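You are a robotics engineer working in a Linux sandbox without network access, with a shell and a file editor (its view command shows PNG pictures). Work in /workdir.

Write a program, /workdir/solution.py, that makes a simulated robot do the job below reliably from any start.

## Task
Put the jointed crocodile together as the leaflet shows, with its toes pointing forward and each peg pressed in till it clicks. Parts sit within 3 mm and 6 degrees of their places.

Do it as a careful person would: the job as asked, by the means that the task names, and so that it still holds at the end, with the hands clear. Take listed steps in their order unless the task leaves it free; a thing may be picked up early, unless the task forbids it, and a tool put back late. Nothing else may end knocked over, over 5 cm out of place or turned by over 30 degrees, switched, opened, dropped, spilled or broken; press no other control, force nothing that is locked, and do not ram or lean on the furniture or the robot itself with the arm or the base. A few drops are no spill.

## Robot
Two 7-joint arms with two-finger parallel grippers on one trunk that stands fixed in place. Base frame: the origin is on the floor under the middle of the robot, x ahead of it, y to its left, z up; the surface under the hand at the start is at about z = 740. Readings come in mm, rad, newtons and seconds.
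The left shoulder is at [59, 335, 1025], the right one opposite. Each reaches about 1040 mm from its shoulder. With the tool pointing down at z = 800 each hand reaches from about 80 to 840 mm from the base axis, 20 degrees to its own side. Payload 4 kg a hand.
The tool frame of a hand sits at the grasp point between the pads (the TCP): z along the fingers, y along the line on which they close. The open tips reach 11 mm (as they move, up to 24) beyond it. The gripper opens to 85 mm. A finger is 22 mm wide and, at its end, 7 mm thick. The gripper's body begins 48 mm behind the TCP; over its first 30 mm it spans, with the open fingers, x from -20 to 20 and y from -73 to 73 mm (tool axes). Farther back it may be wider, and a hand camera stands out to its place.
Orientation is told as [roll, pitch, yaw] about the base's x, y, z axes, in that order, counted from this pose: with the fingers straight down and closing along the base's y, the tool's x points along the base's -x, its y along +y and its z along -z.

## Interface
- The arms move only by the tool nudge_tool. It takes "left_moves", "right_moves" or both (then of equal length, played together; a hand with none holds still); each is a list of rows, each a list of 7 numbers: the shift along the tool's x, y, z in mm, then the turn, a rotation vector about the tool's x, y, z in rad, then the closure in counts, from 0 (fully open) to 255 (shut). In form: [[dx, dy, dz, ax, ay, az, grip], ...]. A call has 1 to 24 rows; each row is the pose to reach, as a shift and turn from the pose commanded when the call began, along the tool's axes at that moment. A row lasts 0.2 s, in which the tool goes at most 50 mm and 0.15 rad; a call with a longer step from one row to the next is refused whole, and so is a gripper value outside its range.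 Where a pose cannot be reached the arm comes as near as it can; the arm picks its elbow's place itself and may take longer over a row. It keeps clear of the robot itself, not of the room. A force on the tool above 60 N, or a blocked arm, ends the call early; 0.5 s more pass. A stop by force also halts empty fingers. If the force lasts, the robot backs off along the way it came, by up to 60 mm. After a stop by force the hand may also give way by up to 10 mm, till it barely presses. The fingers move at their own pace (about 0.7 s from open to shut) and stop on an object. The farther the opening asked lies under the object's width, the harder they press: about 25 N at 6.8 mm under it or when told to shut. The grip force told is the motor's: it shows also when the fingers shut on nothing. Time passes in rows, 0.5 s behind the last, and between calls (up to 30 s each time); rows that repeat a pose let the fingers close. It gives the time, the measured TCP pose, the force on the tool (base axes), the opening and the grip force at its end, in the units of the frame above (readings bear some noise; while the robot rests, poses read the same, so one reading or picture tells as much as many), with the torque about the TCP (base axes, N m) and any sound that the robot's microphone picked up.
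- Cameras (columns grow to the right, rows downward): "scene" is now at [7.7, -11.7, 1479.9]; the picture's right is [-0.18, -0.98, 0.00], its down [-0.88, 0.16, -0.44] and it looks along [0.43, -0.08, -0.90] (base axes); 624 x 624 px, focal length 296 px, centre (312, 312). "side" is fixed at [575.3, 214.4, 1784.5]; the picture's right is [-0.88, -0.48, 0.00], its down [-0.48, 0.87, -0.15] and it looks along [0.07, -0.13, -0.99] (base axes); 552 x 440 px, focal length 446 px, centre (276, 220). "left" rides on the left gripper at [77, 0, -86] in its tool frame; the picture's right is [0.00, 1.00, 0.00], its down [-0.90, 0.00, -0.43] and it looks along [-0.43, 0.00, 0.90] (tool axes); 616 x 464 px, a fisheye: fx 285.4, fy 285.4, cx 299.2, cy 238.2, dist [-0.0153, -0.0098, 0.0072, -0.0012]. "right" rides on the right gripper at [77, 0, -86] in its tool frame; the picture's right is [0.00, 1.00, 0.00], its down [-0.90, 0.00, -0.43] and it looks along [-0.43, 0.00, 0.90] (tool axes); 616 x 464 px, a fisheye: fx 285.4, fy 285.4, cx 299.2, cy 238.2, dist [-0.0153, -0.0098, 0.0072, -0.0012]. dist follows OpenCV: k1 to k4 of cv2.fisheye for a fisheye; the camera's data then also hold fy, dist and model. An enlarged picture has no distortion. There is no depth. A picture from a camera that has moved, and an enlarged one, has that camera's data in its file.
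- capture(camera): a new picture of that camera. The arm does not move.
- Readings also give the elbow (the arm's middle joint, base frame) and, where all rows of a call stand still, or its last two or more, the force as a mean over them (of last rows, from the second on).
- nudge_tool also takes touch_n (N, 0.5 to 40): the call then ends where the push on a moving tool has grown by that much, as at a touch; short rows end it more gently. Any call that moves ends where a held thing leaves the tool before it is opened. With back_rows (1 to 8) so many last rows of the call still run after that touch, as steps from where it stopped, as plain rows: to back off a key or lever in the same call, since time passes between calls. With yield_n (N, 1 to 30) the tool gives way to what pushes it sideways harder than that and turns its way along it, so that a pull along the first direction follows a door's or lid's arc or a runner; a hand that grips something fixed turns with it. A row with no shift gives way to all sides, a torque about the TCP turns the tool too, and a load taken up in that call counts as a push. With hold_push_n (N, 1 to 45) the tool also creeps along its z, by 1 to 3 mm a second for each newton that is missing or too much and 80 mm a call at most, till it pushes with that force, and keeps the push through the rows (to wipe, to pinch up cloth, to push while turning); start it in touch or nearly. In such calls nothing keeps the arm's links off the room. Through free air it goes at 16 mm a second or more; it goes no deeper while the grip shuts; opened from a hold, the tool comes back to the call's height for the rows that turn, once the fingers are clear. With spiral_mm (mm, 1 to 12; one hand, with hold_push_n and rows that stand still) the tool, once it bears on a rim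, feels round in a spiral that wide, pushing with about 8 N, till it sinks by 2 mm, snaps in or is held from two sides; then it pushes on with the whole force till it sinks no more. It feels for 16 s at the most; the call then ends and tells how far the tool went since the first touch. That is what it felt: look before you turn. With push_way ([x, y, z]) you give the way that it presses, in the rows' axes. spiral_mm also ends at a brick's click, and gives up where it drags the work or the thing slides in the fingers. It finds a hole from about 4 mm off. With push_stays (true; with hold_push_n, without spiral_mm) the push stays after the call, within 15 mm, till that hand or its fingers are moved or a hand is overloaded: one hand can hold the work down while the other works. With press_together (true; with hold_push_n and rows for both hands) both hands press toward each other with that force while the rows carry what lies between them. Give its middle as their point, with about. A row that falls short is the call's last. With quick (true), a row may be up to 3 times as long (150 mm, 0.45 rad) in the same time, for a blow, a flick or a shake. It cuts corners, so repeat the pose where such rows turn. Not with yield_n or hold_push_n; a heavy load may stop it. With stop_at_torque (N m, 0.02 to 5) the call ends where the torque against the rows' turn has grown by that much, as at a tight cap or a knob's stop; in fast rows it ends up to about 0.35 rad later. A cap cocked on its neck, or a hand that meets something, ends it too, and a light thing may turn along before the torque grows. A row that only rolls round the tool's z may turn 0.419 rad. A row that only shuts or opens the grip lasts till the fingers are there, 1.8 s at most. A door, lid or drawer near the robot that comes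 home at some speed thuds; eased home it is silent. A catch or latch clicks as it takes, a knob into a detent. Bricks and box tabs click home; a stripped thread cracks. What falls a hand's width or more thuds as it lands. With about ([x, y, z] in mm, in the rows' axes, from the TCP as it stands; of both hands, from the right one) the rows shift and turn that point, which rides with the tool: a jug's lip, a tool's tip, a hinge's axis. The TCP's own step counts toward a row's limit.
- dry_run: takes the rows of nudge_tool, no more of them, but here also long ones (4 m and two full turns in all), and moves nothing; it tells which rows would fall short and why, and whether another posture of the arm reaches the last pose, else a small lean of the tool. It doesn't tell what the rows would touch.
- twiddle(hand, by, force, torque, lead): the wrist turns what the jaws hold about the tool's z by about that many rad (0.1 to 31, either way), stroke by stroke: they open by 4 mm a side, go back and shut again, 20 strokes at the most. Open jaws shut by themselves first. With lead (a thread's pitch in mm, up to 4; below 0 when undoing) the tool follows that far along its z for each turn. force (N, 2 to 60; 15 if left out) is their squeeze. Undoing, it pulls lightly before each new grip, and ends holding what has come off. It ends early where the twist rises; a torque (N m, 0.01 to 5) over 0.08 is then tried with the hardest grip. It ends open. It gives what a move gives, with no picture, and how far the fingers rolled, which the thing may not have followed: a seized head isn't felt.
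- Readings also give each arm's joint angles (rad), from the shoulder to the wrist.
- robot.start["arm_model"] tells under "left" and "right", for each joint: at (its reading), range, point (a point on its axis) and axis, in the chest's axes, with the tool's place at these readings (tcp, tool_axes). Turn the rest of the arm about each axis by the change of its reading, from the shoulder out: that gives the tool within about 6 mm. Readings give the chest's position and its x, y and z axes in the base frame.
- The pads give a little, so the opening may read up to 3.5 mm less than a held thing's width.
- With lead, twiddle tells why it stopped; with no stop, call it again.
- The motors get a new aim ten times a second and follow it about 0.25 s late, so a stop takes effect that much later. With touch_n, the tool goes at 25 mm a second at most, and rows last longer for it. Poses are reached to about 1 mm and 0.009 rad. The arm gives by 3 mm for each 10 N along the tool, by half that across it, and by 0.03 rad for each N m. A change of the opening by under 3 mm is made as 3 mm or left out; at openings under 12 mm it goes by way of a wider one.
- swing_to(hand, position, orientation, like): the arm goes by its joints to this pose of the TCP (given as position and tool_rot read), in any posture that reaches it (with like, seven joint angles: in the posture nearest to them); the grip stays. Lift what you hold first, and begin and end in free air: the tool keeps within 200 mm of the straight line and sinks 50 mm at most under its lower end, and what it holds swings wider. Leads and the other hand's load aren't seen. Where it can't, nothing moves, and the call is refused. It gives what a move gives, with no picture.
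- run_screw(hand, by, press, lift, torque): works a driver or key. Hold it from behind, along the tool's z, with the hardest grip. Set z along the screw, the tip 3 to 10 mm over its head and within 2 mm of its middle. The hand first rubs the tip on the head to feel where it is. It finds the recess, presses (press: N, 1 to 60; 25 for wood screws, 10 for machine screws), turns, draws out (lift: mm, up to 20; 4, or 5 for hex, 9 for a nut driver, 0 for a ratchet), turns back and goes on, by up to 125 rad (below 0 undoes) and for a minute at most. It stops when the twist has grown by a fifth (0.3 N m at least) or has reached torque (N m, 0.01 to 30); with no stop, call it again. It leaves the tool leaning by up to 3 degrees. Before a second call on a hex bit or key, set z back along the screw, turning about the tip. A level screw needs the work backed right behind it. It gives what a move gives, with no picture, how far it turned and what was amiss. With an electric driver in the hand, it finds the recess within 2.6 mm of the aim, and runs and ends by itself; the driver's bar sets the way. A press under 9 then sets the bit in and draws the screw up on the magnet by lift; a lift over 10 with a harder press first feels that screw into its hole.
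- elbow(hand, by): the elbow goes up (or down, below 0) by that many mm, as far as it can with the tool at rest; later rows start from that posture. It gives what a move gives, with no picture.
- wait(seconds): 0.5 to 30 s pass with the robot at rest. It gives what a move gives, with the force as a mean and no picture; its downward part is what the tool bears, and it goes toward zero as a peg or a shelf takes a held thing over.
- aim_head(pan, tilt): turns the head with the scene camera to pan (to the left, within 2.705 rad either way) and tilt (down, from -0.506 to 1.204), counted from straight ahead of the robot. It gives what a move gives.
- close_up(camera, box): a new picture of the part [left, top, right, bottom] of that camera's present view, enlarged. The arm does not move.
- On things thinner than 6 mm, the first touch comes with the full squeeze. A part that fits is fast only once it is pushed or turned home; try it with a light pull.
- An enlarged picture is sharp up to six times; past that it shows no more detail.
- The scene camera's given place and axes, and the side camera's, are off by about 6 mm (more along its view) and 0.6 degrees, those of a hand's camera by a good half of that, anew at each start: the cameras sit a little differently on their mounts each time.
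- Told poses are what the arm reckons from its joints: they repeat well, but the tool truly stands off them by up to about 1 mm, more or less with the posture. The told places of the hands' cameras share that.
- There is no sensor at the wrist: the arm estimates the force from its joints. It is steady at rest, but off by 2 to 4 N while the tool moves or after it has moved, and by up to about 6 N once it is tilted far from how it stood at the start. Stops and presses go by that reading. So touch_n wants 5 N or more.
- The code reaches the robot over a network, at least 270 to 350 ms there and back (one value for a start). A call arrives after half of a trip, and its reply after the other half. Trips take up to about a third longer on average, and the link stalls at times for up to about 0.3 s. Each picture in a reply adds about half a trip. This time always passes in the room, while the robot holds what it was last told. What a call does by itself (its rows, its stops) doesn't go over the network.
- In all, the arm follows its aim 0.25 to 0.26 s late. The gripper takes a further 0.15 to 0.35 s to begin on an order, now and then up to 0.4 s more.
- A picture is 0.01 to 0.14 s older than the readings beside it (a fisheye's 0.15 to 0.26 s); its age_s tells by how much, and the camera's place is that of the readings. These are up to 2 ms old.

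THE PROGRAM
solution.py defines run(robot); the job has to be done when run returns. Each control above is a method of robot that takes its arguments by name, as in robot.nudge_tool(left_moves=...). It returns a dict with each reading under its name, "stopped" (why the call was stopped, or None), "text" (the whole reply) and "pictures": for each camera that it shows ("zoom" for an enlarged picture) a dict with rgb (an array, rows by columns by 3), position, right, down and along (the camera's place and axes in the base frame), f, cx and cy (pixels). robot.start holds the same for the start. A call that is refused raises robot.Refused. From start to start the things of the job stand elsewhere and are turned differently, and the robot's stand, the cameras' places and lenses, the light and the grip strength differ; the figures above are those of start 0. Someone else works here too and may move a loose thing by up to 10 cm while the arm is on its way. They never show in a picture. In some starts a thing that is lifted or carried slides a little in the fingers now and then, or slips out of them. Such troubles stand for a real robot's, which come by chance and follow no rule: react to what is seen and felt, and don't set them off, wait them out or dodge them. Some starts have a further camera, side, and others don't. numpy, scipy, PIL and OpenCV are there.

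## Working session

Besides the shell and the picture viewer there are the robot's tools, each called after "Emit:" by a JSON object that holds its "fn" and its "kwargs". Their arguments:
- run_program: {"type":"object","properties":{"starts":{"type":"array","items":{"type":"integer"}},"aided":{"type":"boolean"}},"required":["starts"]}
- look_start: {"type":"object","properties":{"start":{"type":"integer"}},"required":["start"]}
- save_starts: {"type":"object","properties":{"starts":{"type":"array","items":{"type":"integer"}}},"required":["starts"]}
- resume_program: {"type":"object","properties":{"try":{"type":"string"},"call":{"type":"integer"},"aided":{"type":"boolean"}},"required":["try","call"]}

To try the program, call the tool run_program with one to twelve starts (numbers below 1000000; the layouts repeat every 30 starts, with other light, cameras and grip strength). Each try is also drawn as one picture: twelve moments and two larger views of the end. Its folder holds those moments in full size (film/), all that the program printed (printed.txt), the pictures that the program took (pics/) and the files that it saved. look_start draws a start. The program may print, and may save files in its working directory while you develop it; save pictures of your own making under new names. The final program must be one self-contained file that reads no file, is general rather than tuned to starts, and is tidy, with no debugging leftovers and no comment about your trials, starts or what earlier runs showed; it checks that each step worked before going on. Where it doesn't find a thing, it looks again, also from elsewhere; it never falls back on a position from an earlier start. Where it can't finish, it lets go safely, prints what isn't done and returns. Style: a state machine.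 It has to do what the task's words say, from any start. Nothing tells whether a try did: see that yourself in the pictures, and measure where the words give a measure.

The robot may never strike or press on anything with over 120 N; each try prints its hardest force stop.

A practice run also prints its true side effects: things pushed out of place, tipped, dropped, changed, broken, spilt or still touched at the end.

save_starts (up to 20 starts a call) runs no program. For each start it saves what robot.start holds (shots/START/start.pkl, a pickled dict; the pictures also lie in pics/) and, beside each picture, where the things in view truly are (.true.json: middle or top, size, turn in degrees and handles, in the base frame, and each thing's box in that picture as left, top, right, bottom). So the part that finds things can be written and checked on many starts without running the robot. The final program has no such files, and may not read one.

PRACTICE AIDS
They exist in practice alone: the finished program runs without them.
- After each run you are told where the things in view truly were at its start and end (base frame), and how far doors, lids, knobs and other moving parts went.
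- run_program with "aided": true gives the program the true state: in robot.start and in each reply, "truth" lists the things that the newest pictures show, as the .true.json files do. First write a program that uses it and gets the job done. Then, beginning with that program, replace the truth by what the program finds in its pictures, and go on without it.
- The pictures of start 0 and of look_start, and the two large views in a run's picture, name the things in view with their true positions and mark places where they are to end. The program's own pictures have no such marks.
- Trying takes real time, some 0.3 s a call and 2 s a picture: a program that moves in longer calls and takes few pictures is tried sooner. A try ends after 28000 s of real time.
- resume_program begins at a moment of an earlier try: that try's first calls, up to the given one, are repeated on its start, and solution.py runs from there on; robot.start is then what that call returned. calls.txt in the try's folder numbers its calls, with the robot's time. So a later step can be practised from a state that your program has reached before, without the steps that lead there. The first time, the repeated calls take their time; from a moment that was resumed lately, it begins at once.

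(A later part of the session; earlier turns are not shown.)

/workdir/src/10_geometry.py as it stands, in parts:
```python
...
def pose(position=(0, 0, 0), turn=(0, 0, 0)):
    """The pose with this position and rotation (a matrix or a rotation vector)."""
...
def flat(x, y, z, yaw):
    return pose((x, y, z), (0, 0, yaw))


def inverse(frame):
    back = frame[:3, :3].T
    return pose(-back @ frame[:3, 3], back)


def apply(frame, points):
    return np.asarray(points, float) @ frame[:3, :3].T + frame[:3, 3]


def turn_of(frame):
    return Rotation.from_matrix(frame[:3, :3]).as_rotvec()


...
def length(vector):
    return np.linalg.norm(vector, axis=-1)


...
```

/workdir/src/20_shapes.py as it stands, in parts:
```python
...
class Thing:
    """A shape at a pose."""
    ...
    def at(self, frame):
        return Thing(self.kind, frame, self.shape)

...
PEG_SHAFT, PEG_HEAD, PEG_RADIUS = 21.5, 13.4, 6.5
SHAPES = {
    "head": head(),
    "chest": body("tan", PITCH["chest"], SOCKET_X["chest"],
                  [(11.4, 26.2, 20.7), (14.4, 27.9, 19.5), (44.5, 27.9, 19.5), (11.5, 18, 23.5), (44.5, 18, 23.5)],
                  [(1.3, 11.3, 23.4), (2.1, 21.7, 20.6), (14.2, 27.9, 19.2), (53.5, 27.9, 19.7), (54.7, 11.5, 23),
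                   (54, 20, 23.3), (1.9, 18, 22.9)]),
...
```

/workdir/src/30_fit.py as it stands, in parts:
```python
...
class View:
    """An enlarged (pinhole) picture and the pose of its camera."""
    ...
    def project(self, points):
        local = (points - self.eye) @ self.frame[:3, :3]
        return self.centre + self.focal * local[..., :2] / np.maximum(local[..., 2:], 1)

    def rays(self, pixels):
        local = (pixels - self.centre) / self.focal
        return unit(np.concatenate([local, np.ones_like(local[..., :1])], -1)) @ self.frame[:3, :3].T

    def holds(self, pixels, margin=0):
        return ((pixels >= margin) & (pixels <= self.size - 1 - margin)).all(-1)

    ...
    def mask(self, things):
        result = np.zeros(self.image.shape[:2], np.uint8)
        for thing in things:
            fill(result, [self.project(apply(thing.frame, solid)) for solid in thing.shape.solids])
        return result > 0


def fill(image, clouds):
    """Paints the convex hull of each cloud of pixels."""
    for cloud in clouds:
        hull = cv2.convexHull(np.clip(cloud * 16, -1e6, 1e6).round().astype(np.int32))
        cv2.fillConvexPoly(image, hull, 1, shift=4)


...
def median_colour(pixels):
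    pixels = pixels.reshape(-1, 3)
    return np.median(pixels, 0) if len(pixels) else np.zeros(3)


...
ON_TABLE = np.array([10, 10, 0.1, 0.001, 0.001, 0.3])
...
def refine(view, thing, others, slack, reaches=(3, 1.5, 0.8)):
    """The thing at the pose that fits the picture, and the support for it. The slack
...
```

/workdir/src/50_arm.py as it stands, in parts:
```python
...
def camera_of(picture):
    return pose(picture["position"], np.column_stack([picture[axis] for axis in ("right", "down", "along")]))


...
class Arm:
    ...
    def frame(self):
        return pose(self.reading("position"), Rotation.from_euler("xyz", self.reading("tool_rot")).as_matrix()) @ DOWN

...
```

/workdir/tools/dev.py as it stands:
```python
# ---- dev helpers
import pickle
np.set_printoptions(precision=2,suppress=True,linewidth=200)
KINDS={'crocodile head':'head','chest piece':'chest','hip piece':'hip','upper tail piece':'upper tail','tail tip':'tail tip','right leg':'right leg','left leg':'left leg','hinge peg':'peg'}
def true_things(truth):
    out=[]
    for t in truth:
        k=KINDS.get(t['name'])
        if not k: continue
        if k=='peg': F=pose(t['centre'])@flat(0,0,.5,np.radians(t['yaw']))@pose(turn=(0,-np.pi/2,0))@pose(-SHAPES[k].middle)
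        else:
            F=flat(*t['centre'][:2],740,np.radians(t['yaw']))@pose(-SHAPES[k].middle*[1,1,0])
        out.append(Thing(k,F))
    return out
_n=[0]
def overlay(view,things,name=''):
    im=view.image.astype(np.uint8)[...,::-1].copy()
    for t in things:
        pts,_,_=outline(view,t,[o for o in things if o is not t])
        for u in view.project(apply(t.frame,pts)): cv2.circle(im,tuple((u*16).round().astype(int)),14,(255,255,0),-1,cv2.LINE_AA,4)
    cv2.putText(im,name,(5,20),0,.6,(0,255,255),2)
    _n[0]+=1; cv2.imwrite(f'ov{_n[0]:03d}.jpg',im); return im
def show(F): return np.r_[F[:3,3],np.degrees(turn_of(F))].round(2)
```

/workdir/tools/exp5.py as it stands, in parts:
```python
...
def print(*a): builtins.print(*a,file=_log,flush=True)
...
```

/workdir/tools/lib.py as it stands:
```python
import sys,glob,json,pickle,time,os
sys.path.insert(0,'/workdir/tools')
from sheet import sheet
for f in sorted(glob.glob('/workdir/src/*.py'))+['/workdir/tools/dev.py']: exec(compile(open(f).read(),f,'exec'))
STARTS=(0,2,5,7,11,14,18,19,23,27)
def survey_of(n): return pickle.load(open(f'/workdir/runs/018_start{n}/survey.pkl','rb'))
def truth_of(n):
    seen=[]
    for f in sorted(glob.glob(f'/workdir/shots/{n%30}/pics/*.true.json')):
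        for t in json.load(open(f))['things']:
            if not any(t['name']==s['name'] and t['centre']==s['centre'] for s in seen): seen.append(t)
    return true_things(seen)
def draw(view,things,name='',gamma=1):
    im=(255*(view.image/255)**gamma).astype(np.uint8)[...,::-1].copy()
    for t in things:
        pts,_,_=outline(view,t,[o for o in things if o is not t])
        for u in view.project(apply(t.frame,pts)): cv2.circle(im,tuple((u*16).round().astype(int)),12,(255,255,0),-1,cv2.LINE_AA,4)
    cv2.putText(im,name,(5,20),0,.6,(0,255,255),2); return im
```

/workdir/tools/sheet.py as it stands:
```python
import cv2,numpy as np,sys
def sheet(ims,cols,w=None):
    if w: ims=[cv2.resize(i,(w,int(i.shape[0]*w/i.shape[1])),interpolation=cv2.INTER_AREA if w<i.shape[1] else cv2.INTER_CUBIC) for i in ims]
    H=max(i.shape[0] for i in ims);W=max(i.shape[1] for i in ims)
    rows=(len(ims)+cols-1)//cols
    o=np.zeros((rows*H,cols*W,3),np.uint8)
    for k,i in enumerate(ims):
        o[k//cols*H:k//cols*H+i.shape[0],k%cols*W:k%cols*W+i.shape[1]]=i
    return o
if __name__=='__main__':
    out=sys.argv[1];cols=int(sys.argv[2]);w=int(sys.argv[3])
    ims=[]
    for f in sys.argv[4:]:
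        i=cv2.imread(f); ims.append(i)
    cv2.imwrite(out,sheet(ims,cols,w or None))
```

View /workdir/view/a.png

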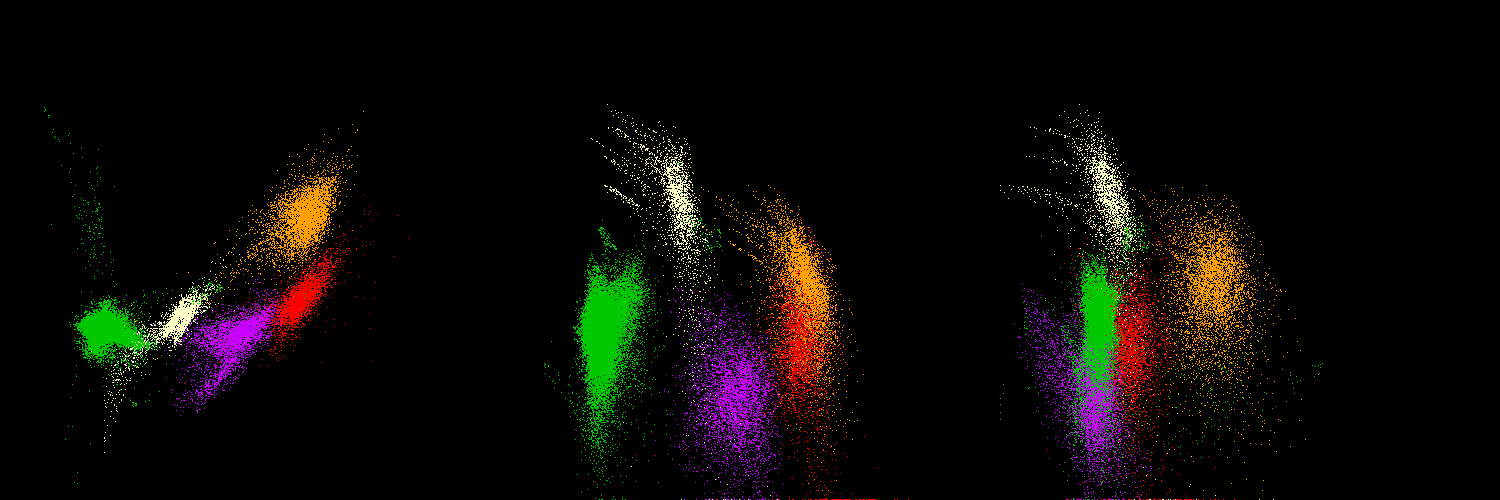

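```bash
cd /workdir && cat > src/40_search.py <<'E'
# ---------------------------------------------------------------------------
# Finding things by their colour and silhouette
# ---------------------------------------------------------------------------

# Mean and spread of each surface's tint (see tints), and how its three numbers go together.
SURFACES = {
    "table": ((0.0, 0.0, 0.0), (0.03, 0.03, 0.35), (0.0, 0.2, 0.0)),
    "worn": ((0.08, -0.02, 0.2), (0.035, 0.03, 0.3), (-0.2, 0.2, 0.0)),
    "tan": ((0.22, 0.02, 0.6), (0.055, 0.075, 0.42), (0.8, -0.4, -0.4)),
    "dark": ((0.37, -0.03, -0.35), (0.075, 0.07, 0.35), (0.6, 0.0, 0.0)),
    "red": ((0.57, 0.08, -0.08), (0.065, 0.07, 0.35), (0.75, 0.0, 0.0)),
    "orange": ((0.57, 0.31, 0.22), (0.09, 0.08, 0.35), (0.5, -0.3, 0.0)),
}


def tints(view):
    """For each pixel: redness, yellowness and brightness, as log ratios to the green table top."""
    red, green, blue = np.log(cv2.GaussianBlur(view.image, (0, 0), 1.2) + 8).transpose(2, 0, 1)
    tint = np.dstack([red - green, green - blue, green])
    greenness = green - (red + blue) / 2
    painted = (greenness > 0.085) & (greenness < 0.26) & (green < 5.3) & ~view.mask(view.blockers)
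    return tint - median_colour(tint[painted][::5])


def surfaces(view):
    """For each kind of surface, a map of the chance that a pixel shows it."""
    tint, odds = tints(view), {}
    for name, (mean, spread, (first, second, third)) in SURFACES.items():
        together = np.array([[1, first, second], [first, 1, third], [second, third, 1]])
        root = np.linalg.cholesky(together * np.outer(spread, spread))
        distance = np.square((tint - np.float32(mean)) @ np.linalg.inv(root).T.astype(np.float32)).sum(2)
        odds[name] = (1 + distance / 8) ** -5.5 / np.float32(np.prod(np.diag(root)))
    odds["table"] += odds.pop("worn")
    odds["other"] = np.full(tint.shape[:2], 2, np.float32)
    total = sum(odds.values())
    return {name: value / total for name, value in odds.items()}


def lying(kind, spot, yaw, table):
    """A part that rests on the table with its middle over this spot."""
    shape = SHAPES[kind]
    if kind == "peg":
        return Thing(kind, flat(*spot[:2], table + PEG_RADIUS, yaw) @ pose(turn=(0, np.pi / 2, 0)) @ pose(-shape.middle))
    return Thing(kind, flat(*spot[:2], table, yaw) @ pose(-shape.middle * (1, 1, 0)))


def stencil(view, thing, centre, zoom, size):
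    """The thing's silhouette and a band round it, on a square about this pixel."""
    inside = np.zeros(size, np.uint8)
    middle = (np.array(size[::-1]) - 1) / 2
    fill(inside, [(view.project(apply(thing.frame, solid)) - centre) * zoom + middle for solid in thing.shape.solids])
    return inside.astype(np.float32), (cv2.dilate(inside, np.ones((7, 7))) - inside).astype(np.float32)


class Patch:
    """The surroundings of a blob of one wood, at one pixel to the mm."""

    def __init__(self, view, shares, wood, centre, spot, radius):
        self.view, self.centre, self.spot = view, centre, spot
        self.zoom = 1 / view.scale(spot)
        self.size = (2 * int(radius) + 1,) * 2
        warp = np.c_[self.zoom * np.eye(2), int(radius) - self.zoom * centre]
        hidden = view.mask(view.blockers)
        self.own, self.unfit = (cv2.warpAffine(np.where(hidden, 0.4, share).astype(np.float32), warp, self.size,
                                               borderValue=0.4)
                                for share in (shares[wood], shares[wood] + 0.5 * shares["other"]))

    def match(self, thing):
        """The best likeness as the thing slides over the table, and the thing there."""
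        size = (2 * int(thing.shape.radius * 1.2 + 5) + 1,) * 2
        inside, band = stencil(self.view, thing, self.centre, self.zoom, size)
        likeness = (cv2.matchTemplate(self.own, inside / inside.sum(), cv2.TM_CCORR)
                    - cv2.matchTemplate(self.unfit, band / band.sum(), cv2.TM_CCORR))
        _, best, _, corner = cv2.minMaxLoc(likeness)
        pixel = self.centre + (np.array(corner) - (self.size[0] - size[0]) / 2) / self.zoom
        return best, thing.at(pose(self.view.meets(pixel, self.spot[2]) - self.spot) @ thing.frame)

    def likeness(self, thing):
        inside, band = stencil(self.view, thing, self.centre, self.zoom, self.size)
        return (self.own * inside).sum() / max(inside.sum(), 1) - (self.unfit * band).sum() / max(band.sum(), 1)

    def best(self, kinds, table):
        """The part that explains the blob best, and its score."""
        guesses = [self.match(lying(kind, self.spot, yaw, table))
                   for kind in kinds for yaw in np.arange(0, 2 * np.pi, np.pi / 15)]
        tried, scored = [], [(0, None)]
        for likeness, guess in sorted(guesses, key=lambda pair: -pair[0]):
            if likeness < 0.25 or len(tried) == 3:
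                break
            if not any(old.kind == guess.kind and length(turn_of(inverse(old.frame) @ guess.frame)) < 0.7
                       for old in tried):
                tried.append(guess)
                found, support = refine(self.view, guess, [], ON_TABLE, (4, 2, 1))
                scored.append(((self.likeness(found) + support) / 2, found))
        return max(scored, key=lambda pair: pair[0])


def search(view, kinds, table, wanted):
    """Pairs of a score and a part of these kinds, for all that lie at wanted spots."""
    shares, found = surfaces(view), []
    for wood in {SHAPES[kind].wood for kind in kinds}:
        alike = [kind for kind in kinds if SHAPES[kind].wood == wood]
        radius = max(SHAPES[kind].radius for kind in alike)
        blobs = cv2.morphologyEx(np.uint8((shares[wood] > 0.5) & ~view.mask(view.blockers)), cv2.MORPH_OPEN,
                                 np.ones((3, 3)))
        _, _, boxes, centres = cv2.connectedComponentsWithStats(blobs)
        for (_, _, width, height, area), centre in zip(boxes[1:], centres[1:]):
            spot = view.meets(centre, table + 10)
            scale = view.scale(spot)
            if wanted(spot) and 0.2 < area / (scale * radius) ** 2 < 6:
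                patch = Patch(view, shares, wood, centre, spot, 1.2 * radius + 12 + 0.4 * max(width, height) / scale)
                score, thing = patch.best(alike, table)
                if score > 0.5:
                    found.append((score, thing))
    return found


E
python3 - <<'E'
p='src/30_fit.py'; s=open(p).read()
s=s.replace('''    def holds(self''','''    def meets(self, pixel, height):
        """Where a pixel's ray comes down to this height."""
        ray = self.rays(pixel)
        return self.eye + ray * (height - self.eye[2]) / min(ray[2], -0.05)

    def holds(self''')
open(p,'w').write(s)
E
cat > tools/t3.py <<'E'
exec(open('/workdir/tools/lib.py').read())
C=[(x,y) for x in(370,620,870) for y in(-360,-120,120,360)]
for n in STARTS:
    S=survey_of(n); T=truth_of(n); t0=time.time(); F=[]
    for p,c in zip(S[2:],C):
        F+=search(View(p,camera_of(p)),list(SHAPES),740,lambda s:np.abs(s[:2]-c).max()<135)
    out=[];used=set();low=1
    for t in T:
        m=[(s,f,i) for i,(s,f) in enumerate(F) if length(f.middle-t.middle)<35]
        used|={i for _,_,i in m}
        if not m: out.append(('MISS',t.kind,t.middle[:2].round())); continue
        s,f,_=max(m,key=lambda a:a[0]); low=min(low,s)
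        e=np.degrees(np.arccos(np.clip(f.frame[:3,2 if t.kind=='peg' else 0]@t.frame[:3,2 if t.kind=='peg' else 0],-1,1)))
        if f.kind!=t.kind or e>5: out.append(('BAD',t.kind,f.kind,round(e),round(float(s),2)))
    print(n,f'{time.time()-t0:.1f}s low {low:.2f}',out,'extra',[(f.kind,f.middle[:2].round(),round(float(s),2)) for i,(s,f) in enumerate(F) if i not in used])
E
python3 tools/t3.py
```

```text
0 6.7s low 0.83 [] extra []
2 6.0s low 0.89 [] extra []
5 5.4s low 0.84 [('MISS', 'upper tail', array([856.,  56.]))] extra []
7 6.8s low 0.73 [] extra []
11 6.5s low 0.71 [] extra []
14 7.0s low 0.89 [] extra []
18 6.4s low 0.86 [] extra []
19 5.8s low 0.77 [] extra [('peg', array([825.,  77.]), 0.56)]
23 5.4s low 0.76 [] extra []
27 7.7s low 0.88 [] extra []
```

```bash
cd /workdir
cat > tools/t4.py <<'E'
exec(open('/workdir/tools/lib.py').read())
def paint(view):
    s=surfaces(view); col={'table':(0,120,0),'tan':(180,230,255),'dark':(255,0,200),'red':(0,0,255),'orange':(0,160,255),'other':(90,90,90)}
    return sum(s[k][...,None]*np.array(c) for k,c in col.items()).astype(np.uint8)
if __name__=='__main__':
    ims=[]
    for n,i in((5,12),(11,4),(5,1),(11,1)):
        p=survey_of(n)[i]; v=View(p,camera_of(p)); ims+=[p['rgb'][...,::-1],paint(v)]
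    cv2.imwrite('view/a.png',sheet(ims,4,440))
E
python3 tools/t4.py
```

```text
(no output)
```

View /workdir/view/a.png

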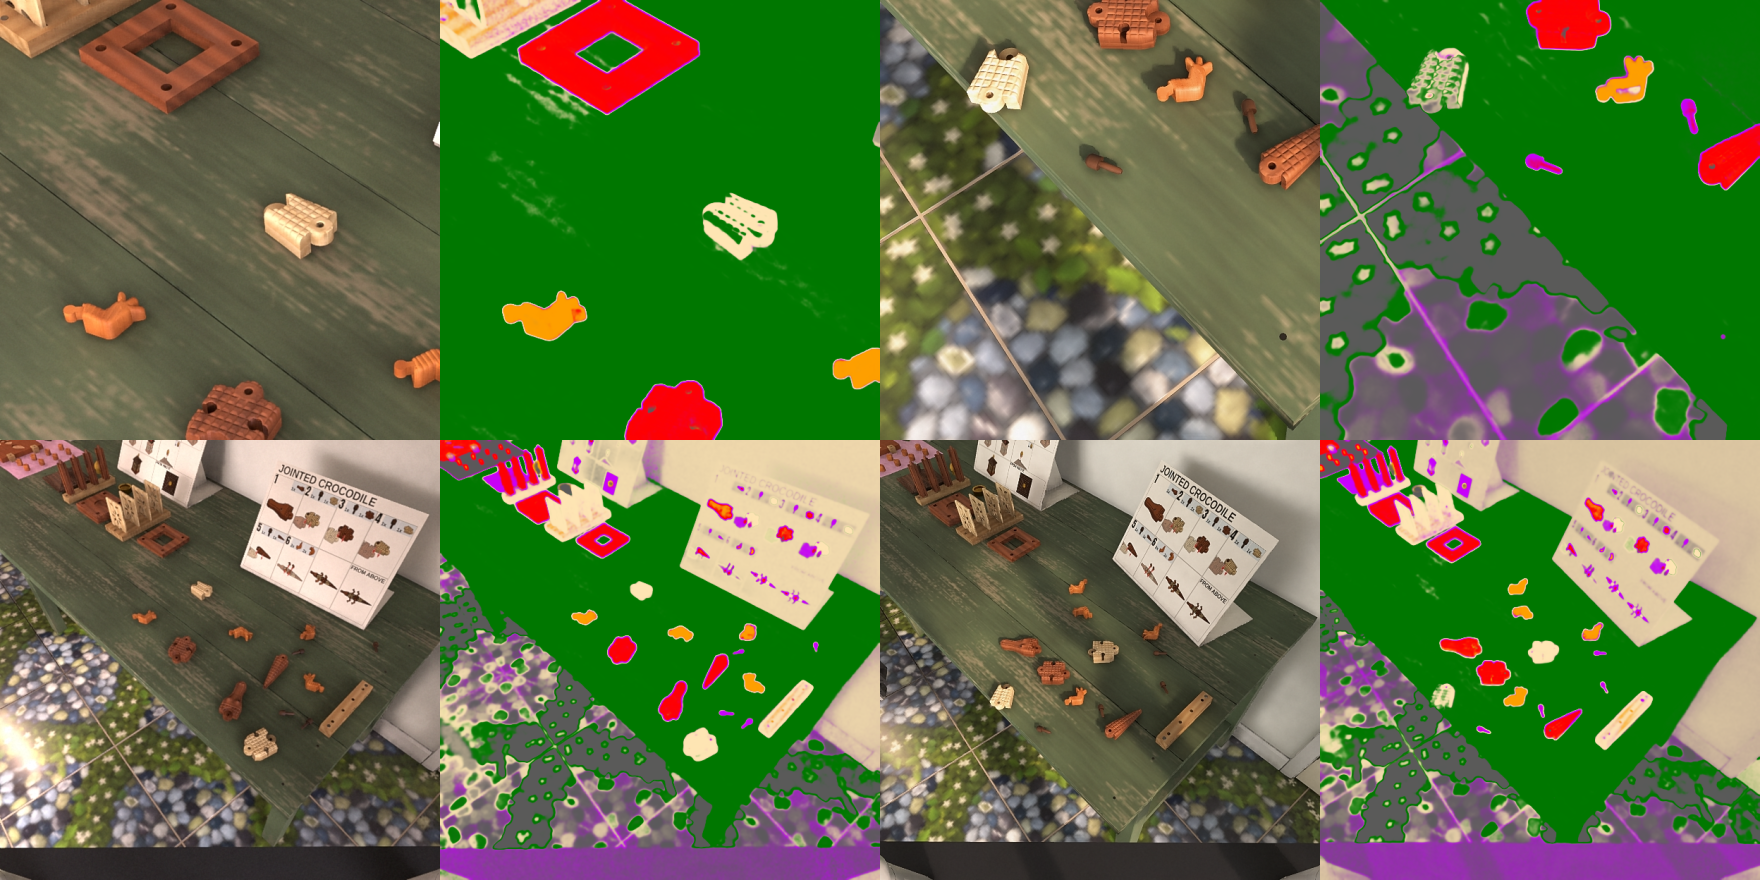

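```bash
cd /workdir && python3 - <<'E'
p='src/40_search.py'; s=open(p).read()
s=s.replace('''    "tan": ((''','''    "other": ((0.13, -0.23, 0.4), (0.045, 0.07, 0.9), (0.3, 0.0, 0.0)),
    "tan": ((''')
s=s.replace('''    odds["table"] += odds.pop("worn")
    odds["other"] = np.full(tint.shape[:2], 2, np.float32)
''','''    odds["table"] += odds.pop("worn")
    odds["other"] += 4
    glaring = (view.image[..., 0] > 240) & (tint[..., 0] < 0.25) & (tint[..., 1] < 0.15)
    odds["tan"][glaring] += 1e4
''')
open(p,'w').write(s)
E
python3 tools/t3.py; cat tools/orb.py; cat > tools/t5.py <<'E'
exec(open('/workdir/tools/lib.py').read())
import orb
print([k for k in dir(orb) if not k.startswith('_')][:20]); M=pickle.load(open('data/model.pkl','rb')); print([k for k in M if k.endswith('_F')])
E
python3 tools/t5.py; grep -n "def mkview" -A6 tools/fitmodel.py
```

```text
0 5.7s low 0.82 [] extra []
2 4.8s low 0.88 [] extra []
5 6.4s low 0.73 [] extra []
7 6.4s low 0.73 [] extra []
11 7.2s low 0.81 [] extra []
14 6.0s low 0.88 [] extra []
18 6.6s low 0.85 [] extra []
19 7.1s low 0.73 [] extra []
23 5.1s low 0.80 [] extra []
27 6.2s low 0.87 [] extra []
import sys,pickle; sys.path.insert(0,'/workdir/tools')
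from base import *
D=pickle.load(open('/workdir/data/orbit.pkl','rb'))['views']; P2,A2=pickle.load(open('/workdir/data/cams.pkl','rb'))
for v,p,A in zip(D,P2,A2):
    v['img']=cv2.imdecode(v['pic']['rgb'],1)
    v['pic']['position']=p-[0,0,740.82 if v['h']=='right' else 739.88]
    for k,n in enumerate(('right','down','along')): v['pic'][n]=A[:,k]
NAMES=['chest','tail','rleg','lleg','peg','head','hip','upper']
def toW(g,X):
    t=D[20*g]['t']; return X@Rz(np.radians(t['yaw'])).T+[t['centre'][0],t['centre'][1],0]
['A', 'A2', 'Bot', 'CAMA', 'CAMP', 'D', 'NAMES', 'P2', 'R0', 'R2rpy', 'Rot', 'Rz', 'cv2', 'handcam', 'k', 'n', 'np', 'p', 'pickle', 'project']
['chest_F', 'hip_F', 'upper_F', 'tail_F', 'head_F', 'rleg_F']
13:def mkview(v):
14-    p=dict(v['pic']); p['rgb']=v['img']; p['cx']+=.5; p['cy']+=.5
15-    return View(p,pose(p['position'],np.stack([p[k] for k in('right','down','along')],1)))
16-def pack(m): return np.array([v for mode,b,rows in m for v in [b]+[x for r in rows for x in r]],float)
17-def unpack(m,x):
18-    it=iter(x); return [(mode,next(it),[[next(it) for _ in r] for r in rows]) for mode,b,rows in m]
19-def sig(m):
```

```bash
cd /workdir; ls; ls src tools; wc -l src/*; cat src/10_geometry.py src/20_shapes.py
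```

```text
__pycache__
data
pics
runs
shots
solution.py
src
start0
tools
view
src:
10_geometry.py
20_shapes.py
30_fit.py
40_search.py
50_arm.py

tools:
ba.py
ba2.py
base.py
build.sh
dev.py
exp1.py
exp2.py
exp3.py
exp4.py
exp5.py
fitmodel.py
fitpeg.py
hull.py
lay.py
lib.py
model0.py
orb.py
sheet.py
t1.py
t2.py
t3.py
t4.py
t5.py
   55 src/10_geometry.py
  171 src/20_shapes.py
  215 src/30_fit.py
  120 src/40_search.py
  170 src/50_arm.py
  731 total
import cv2
import numpy as np
from scipy.optimize import least_squares
from scipy.spatial import ConvexHull
from scipy.spatial.transform import Rotation

# ---------------------------------------------------------------------------
# Poses: 4 x 4 matrices, lengths in mm
# ---------------------------------------------------------------------------

UP = np.array([0.0, 0.0, 1.0])


def pose(position=(0, 0, 0), turn=(0, 0, 0)):
    """The pose with this position and rotation (a matrix or a rotation vector)."""
    turn = np.asarray(turn, float)
    result = np.eye(4)
    result[:3, :3] = turn if turn.ndim == 2 else Rotation.from_rotvec(turn).as_matrix()
    result[:3, 3] = position
    return result


def flat(x, y, z, yaw):
    return pose((x, y, z), (0, 0, yaw))


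def inverse(frame):
    back = frame[:3, :3].T
    return pose(-back @ frame[:3, 3], back)


def apply(frame, points):
    return np.asarray(points, float) @ frame[:3, :3].T + frame[:3, 3]


def turn_of(frame):
    return Rotation.from_matrix(frame[:3, :3]).as_rotvec()


def yaw_of(frame):
    return np.arctan2(frame[1, 0], frame[0, 0])


def wrap(angle):
    return (angle + np.pi) % (2 * np.pi) - np.pi


def length(vector):
    return np.linalg.norm(vector, axis=-1)


def unit(vector):
    return vector / np.maximum(length(vector), 1e-9)[..., None]


# ---------------------------------------------------------------------------
# The parts' shapes. Each is a union of convex solids. A part's x runs toward
# the tail and its z up; its origin lies on the table under its front hole (the
# head's only hole, a leg's knob). A peg's origin is under its head.
# ---------------------------------------------------------------------------


def circle(x, y, z, radius, count):
    angles = np.arange(count) * 2 * np.pi / count
    return np.c_[x + radius * np.cos(angles), y + radius * np.sin(angles), np.full(count, z)]


def posts(bottom, *rows):
    """The corners of a solid spanned by upright posts (x, y, top[, radius])."""
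    tops = np.vstack([circle(*row, 32) if len(row) == 4 else [row] for row in rows])
    return np.vstack([tops, tops * [1, 1, 0] + [0, 0, bottom]])


def mirrored(corners):
    return corners * [1, -1, 1]


def whole(corners):
    return np.vstack([corners, mirrored(corners)])


def turned(*profile):
    """The corners of a solid of revolution with this profile of (z, radius)."""
    return np.vstack([circle(0, 0, z, radius, 32) for z, radius in profile])


class Shape:
    """Convex solids, and the rims of the holes in them as (x, y, z, radius)."""

    def __init__(self, wood, solids, holes=()):
        self.wood = wood
        self.solids = solids
        self.holes = holes
        self.faces = [np.unique(ConvexHull(solid).equations.round(5), axis=0) for solid in solids]
        self.corners = np.vstack(solids)
        self.middle = (self.corners.min(0) + self.corners.max(0)) / 2
        self.radius = length(self.corners - self.middle).max()

    def depth(self, eye, rays):
        """How far along each ray the shape begins; infinite where the ray misses it."""
        nearest = np.full(len(rays), np.inf)
        close = length(np.cross(rays, self.middle - eye)) < self.radius
        if close.any():
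            for faces in self.faces:
                slope = rays[close] @ faces[:, :3].T
                reach = -(faces[:, :3] @ eye + faces[:, 3]) / np.where(slope == 0, 1e-12, slope)
                enter = np.where(slope < 0, reach, -np.inf).max(1)
                leave = np.where(slope < 0, np.inf, reach).min(1)
                hit = (enter < leave) & (leave > 0)
                nearest[close] = np.minimum(nearest[close], np.where(hit, enter, np.inf))
        return nearest


class Thing:
    """A shape at a pose."""

    def __init__(self, kind, frame, shape=None):
        self.kind = kind
        self.frame = frame
        self.shape = shape or SHAPES[kind]

    @property
    def middle(self):
        return apply(self.frame, self.shape.middle)

    def at(self, frame):
        return Thing(self.kind, frame, self.shape)

    def moved(self, step):
        """Shifted by the first three of these numbers and turned about its middle by the others."""
        return self.at(pose(self.middle + step[:3], step[3:]) @ pose(-self.middle) @ self.frame)

    def depth(self, eye, rays):
        return self.shape.depth(apply(inverse(self.frame), eye), rays @ self.frame[:3, :3])


def body(wood, pitch, socket, middle, flank):
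    """A body piece: its upper lug, its middle, its two flanks, and its lower lug if it has one."""
    solids = [whole(posts(10.2, (0, 0, 22.5, 11), (0, 0, 23.5, 8), (12, 11, 22.5))),
              whole(posts(0, *middle)), posts(0, *flank), mirrored(posts(0, *flank))]
    holes = [(0, 0, 23.4, 3.3)]
    if pitch:
        solids.append(posts(0, (pitch, 0, 10, 11)))
        holes.append((pitch, 0, 10, 3.3))
    if socket:
        holes += [(socket, side * SOCKET_Y, 22.9, 5.5) for side in (1, -1)]
    return Shape(wood, solids, holes)


def head():
    cheek = posts(0, (-14, 23, 19.8), (-2.1, 22.1, 19.7), (-1.3, 11.5, 23.2), (-14, 11.5, 23.5), (-1.8, 17, 22.7))
    sections = [
        [(-96.2, 0.6, 14.8), (-94.1, 7.3, 14.6), (-88.9, 11.4, 13.6), (-83, 12.5, 13.1), (-66, 11.3, 12.9),
         (-90, 5, 18), (-66, 7, 18)],
        [(-66, 11.3, 12.9), (-58, 12.1, 13.4), (-66, 7, 18), (-58, 7.5, 18)],
        [(-58, 12.1, 13.4), (-48, 14.8, 15), (-58, 7.5, 18), (-48, 10, 20)],
        [(-48, 14.8, 15), (-32.3, 21.2, 17.9), (-26.1, 22.9, 19.6), (-11.5, 22.9, 19.1), (-34, 13, 26),
         (-11.5, 16, 23.6)]]
    solids = [whole(posts(0, *rows)) for rows in sections]
    return Shape("red", solids + [cheek, mirrored(cheek), posts(0, (0, 0, 10, 11))], [(0, 0, 10, 3.3)])


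def leg(side):
    elbow = [(9.4, 28.8, 16, 7), (9, 28.5, 18.5, 4.8), (-0.1, 26.7, 16.2)]
    solids = [
        posts(10.6, (0, 0, 20.4, 5)),
        posts(10.6, (-2.6, 0, 20.4), (2.6, 0, 20.4), (-2.6, 11, 20.3), (2.6, 11, 20.3)),
        posts(0, (-6.4, 9.7, 18.1), (-7.1, 13, 18), (-6.5, 15.9, 18), (6.6, 9.8, 18.5), (0, 13.1, 19.8, 4.5), *elbow),
        posts(0, (-9.4, 36.9, 15.2), (-0.3, 47.4, 13.4), (-4.5, 41.5, 16.9, 4), *elbow),
        posts(0, (-17.5, 40.1, 14.5, 2.9), (-5, 40.4, 15.8, 3), (-17.2, 40, 16.4, 1.3)),
        posts(0, (-13.9, 49.7, 11.1, 2.9), (-5, 41.5, 15.3, 3), (-13.8, 49.6, 14.2, 1.3)),
        posts(0, (-5.1, 54.7, 8.9, 2.8), (-3.1, 42, 14, 2.9), (-5.1, 54.5, 12.1, 1.3))]
    return Shape("orange", [solid * [1, side, 1] for solid in solids])


PITCH = {"head": 0, "chest": 56, "hip": 56, "upper tail": 50}
SOCKET_X = {"chest": 30, "hip": 26}
SOCKET_Y = 19
LUG_TOP = 23.4
PEG_SHAFT, PEG_HEAD, PEG_RADIUS = 21.5, 13.4, 6.5

SHAPES = {
    "head": head(),
    "chest": body("tan", PITCH["chest"], SOCKET_X["chest"],
                  [(11.4, 26.2, 20.7), (14.4, 27.9, 19.5), (44.5, 27.9, 19.5), (11.5, 18, 23.5), (44.5, 18, 23.5)],
                  [(1.3, 11.3, 23.4), (2.1, 21.7, 20.6), (14.2, 27.9, 19.2), (53.5, 27.9, 19.7), (54.7, 11.5, 23),
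                   (54, 20, 23.3), (1.9, 18, 22.9)]),
    "hip": body("red", PITCH["hip"], SOCKET_X["hip"],
                [(11.5, 27.9, 19.6), (42, 27.9, 19), (44.5, 27, 20.6), (11.5, 18, 23.5), (44.5, 18, 23.5)],
                [(1.4, 11.3, 22.8), (2.6, 27.9, 19.5), (42.1, 27.9, 19), (53.6, 24.5, 20.2), (54.7, 11.5, 23.1),
                 (54.1, 19, 23), (2, 20, 23.1)]),
    "upper tail": body("tan", PITCH["upper tail"], None,
                       [(11.5, 21.9, 18.7), (38.5, 18.5, 18.3), (11.5, 16, 22.9), (38.5, 13, 23.1)],
                       [(1.4, 11.3, 23.4), (2.1, 23.3, 19.1), (48.3, 17.2, 17.7), (48.7, 11.6, 22.8), (1.7, 17, 22.8)]),
    "tail tip": body("red", None, None,
                     [(11.5, 15.5, 19.6), (50.1, 10.2, 15.1), (93, 3.1, 10.3), (11.5, 8, 23.5), (35, 8, 21.2),
                      (60, 5, 17.5), (92.9, 1, 14.3)],
                     [(1.3, 11.4, 22.7), (1.8, 16.8, 18.8), (20.1, 14.3, 16.8), (20, 9, 21)]),
    "right leg": leg(1),
    "left leg": leg(-1),
    "peg": Shape("dark", [turned((0, PEG_RADIUS), (9.2, PEG_RADIUS), (12, 4.6), (PEG_HEAD, 1.3)),
                          turned((0, 3), (-19, 3), (-PEG_SHAFT, 1.65))]),
}


def tip_reach(gap):
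    """How far the fingertips reach beyond the TCP at this opening."""
    return np.sqrt(57.15 ** 2 - (gap / 2 - 5.5) ** 2) - 32.8


def block(x, ys, zs):
    return np.array([(side * x, y, z) for side in (1, -1) for y in ys for z in zs], float)


def gripper(frame, gap):
    """The fingers and the gripper's body, a little oversize, as a thing at the tool's pose."""
    tip, inner = tip_reach(gap), gap / 2
    pad = block(11.5, (inner, inner + 8), (tip + 0.5, tip - 38))
    knuckle = np.vstack([block(8, (inner + 7,), (tip - 8,)), block(14, (inner + 1, inner + 18), (tip - 38,)),
                         block(14, (inner + 1, inner + 33), (tip - 55,))])
    links = np.vstack([block(20, (inner + 2, inner + 35), (tip - 42,)), block(20, (0, 70), (-70,))])
    solids = [pad, knuckle, links]
    solids += [mirrored(solid) for solid in solids] + [block(24, (-45, 45), (-46, -80))]
    return Thing("gripper", frame, Shape("plastic", solids))
```

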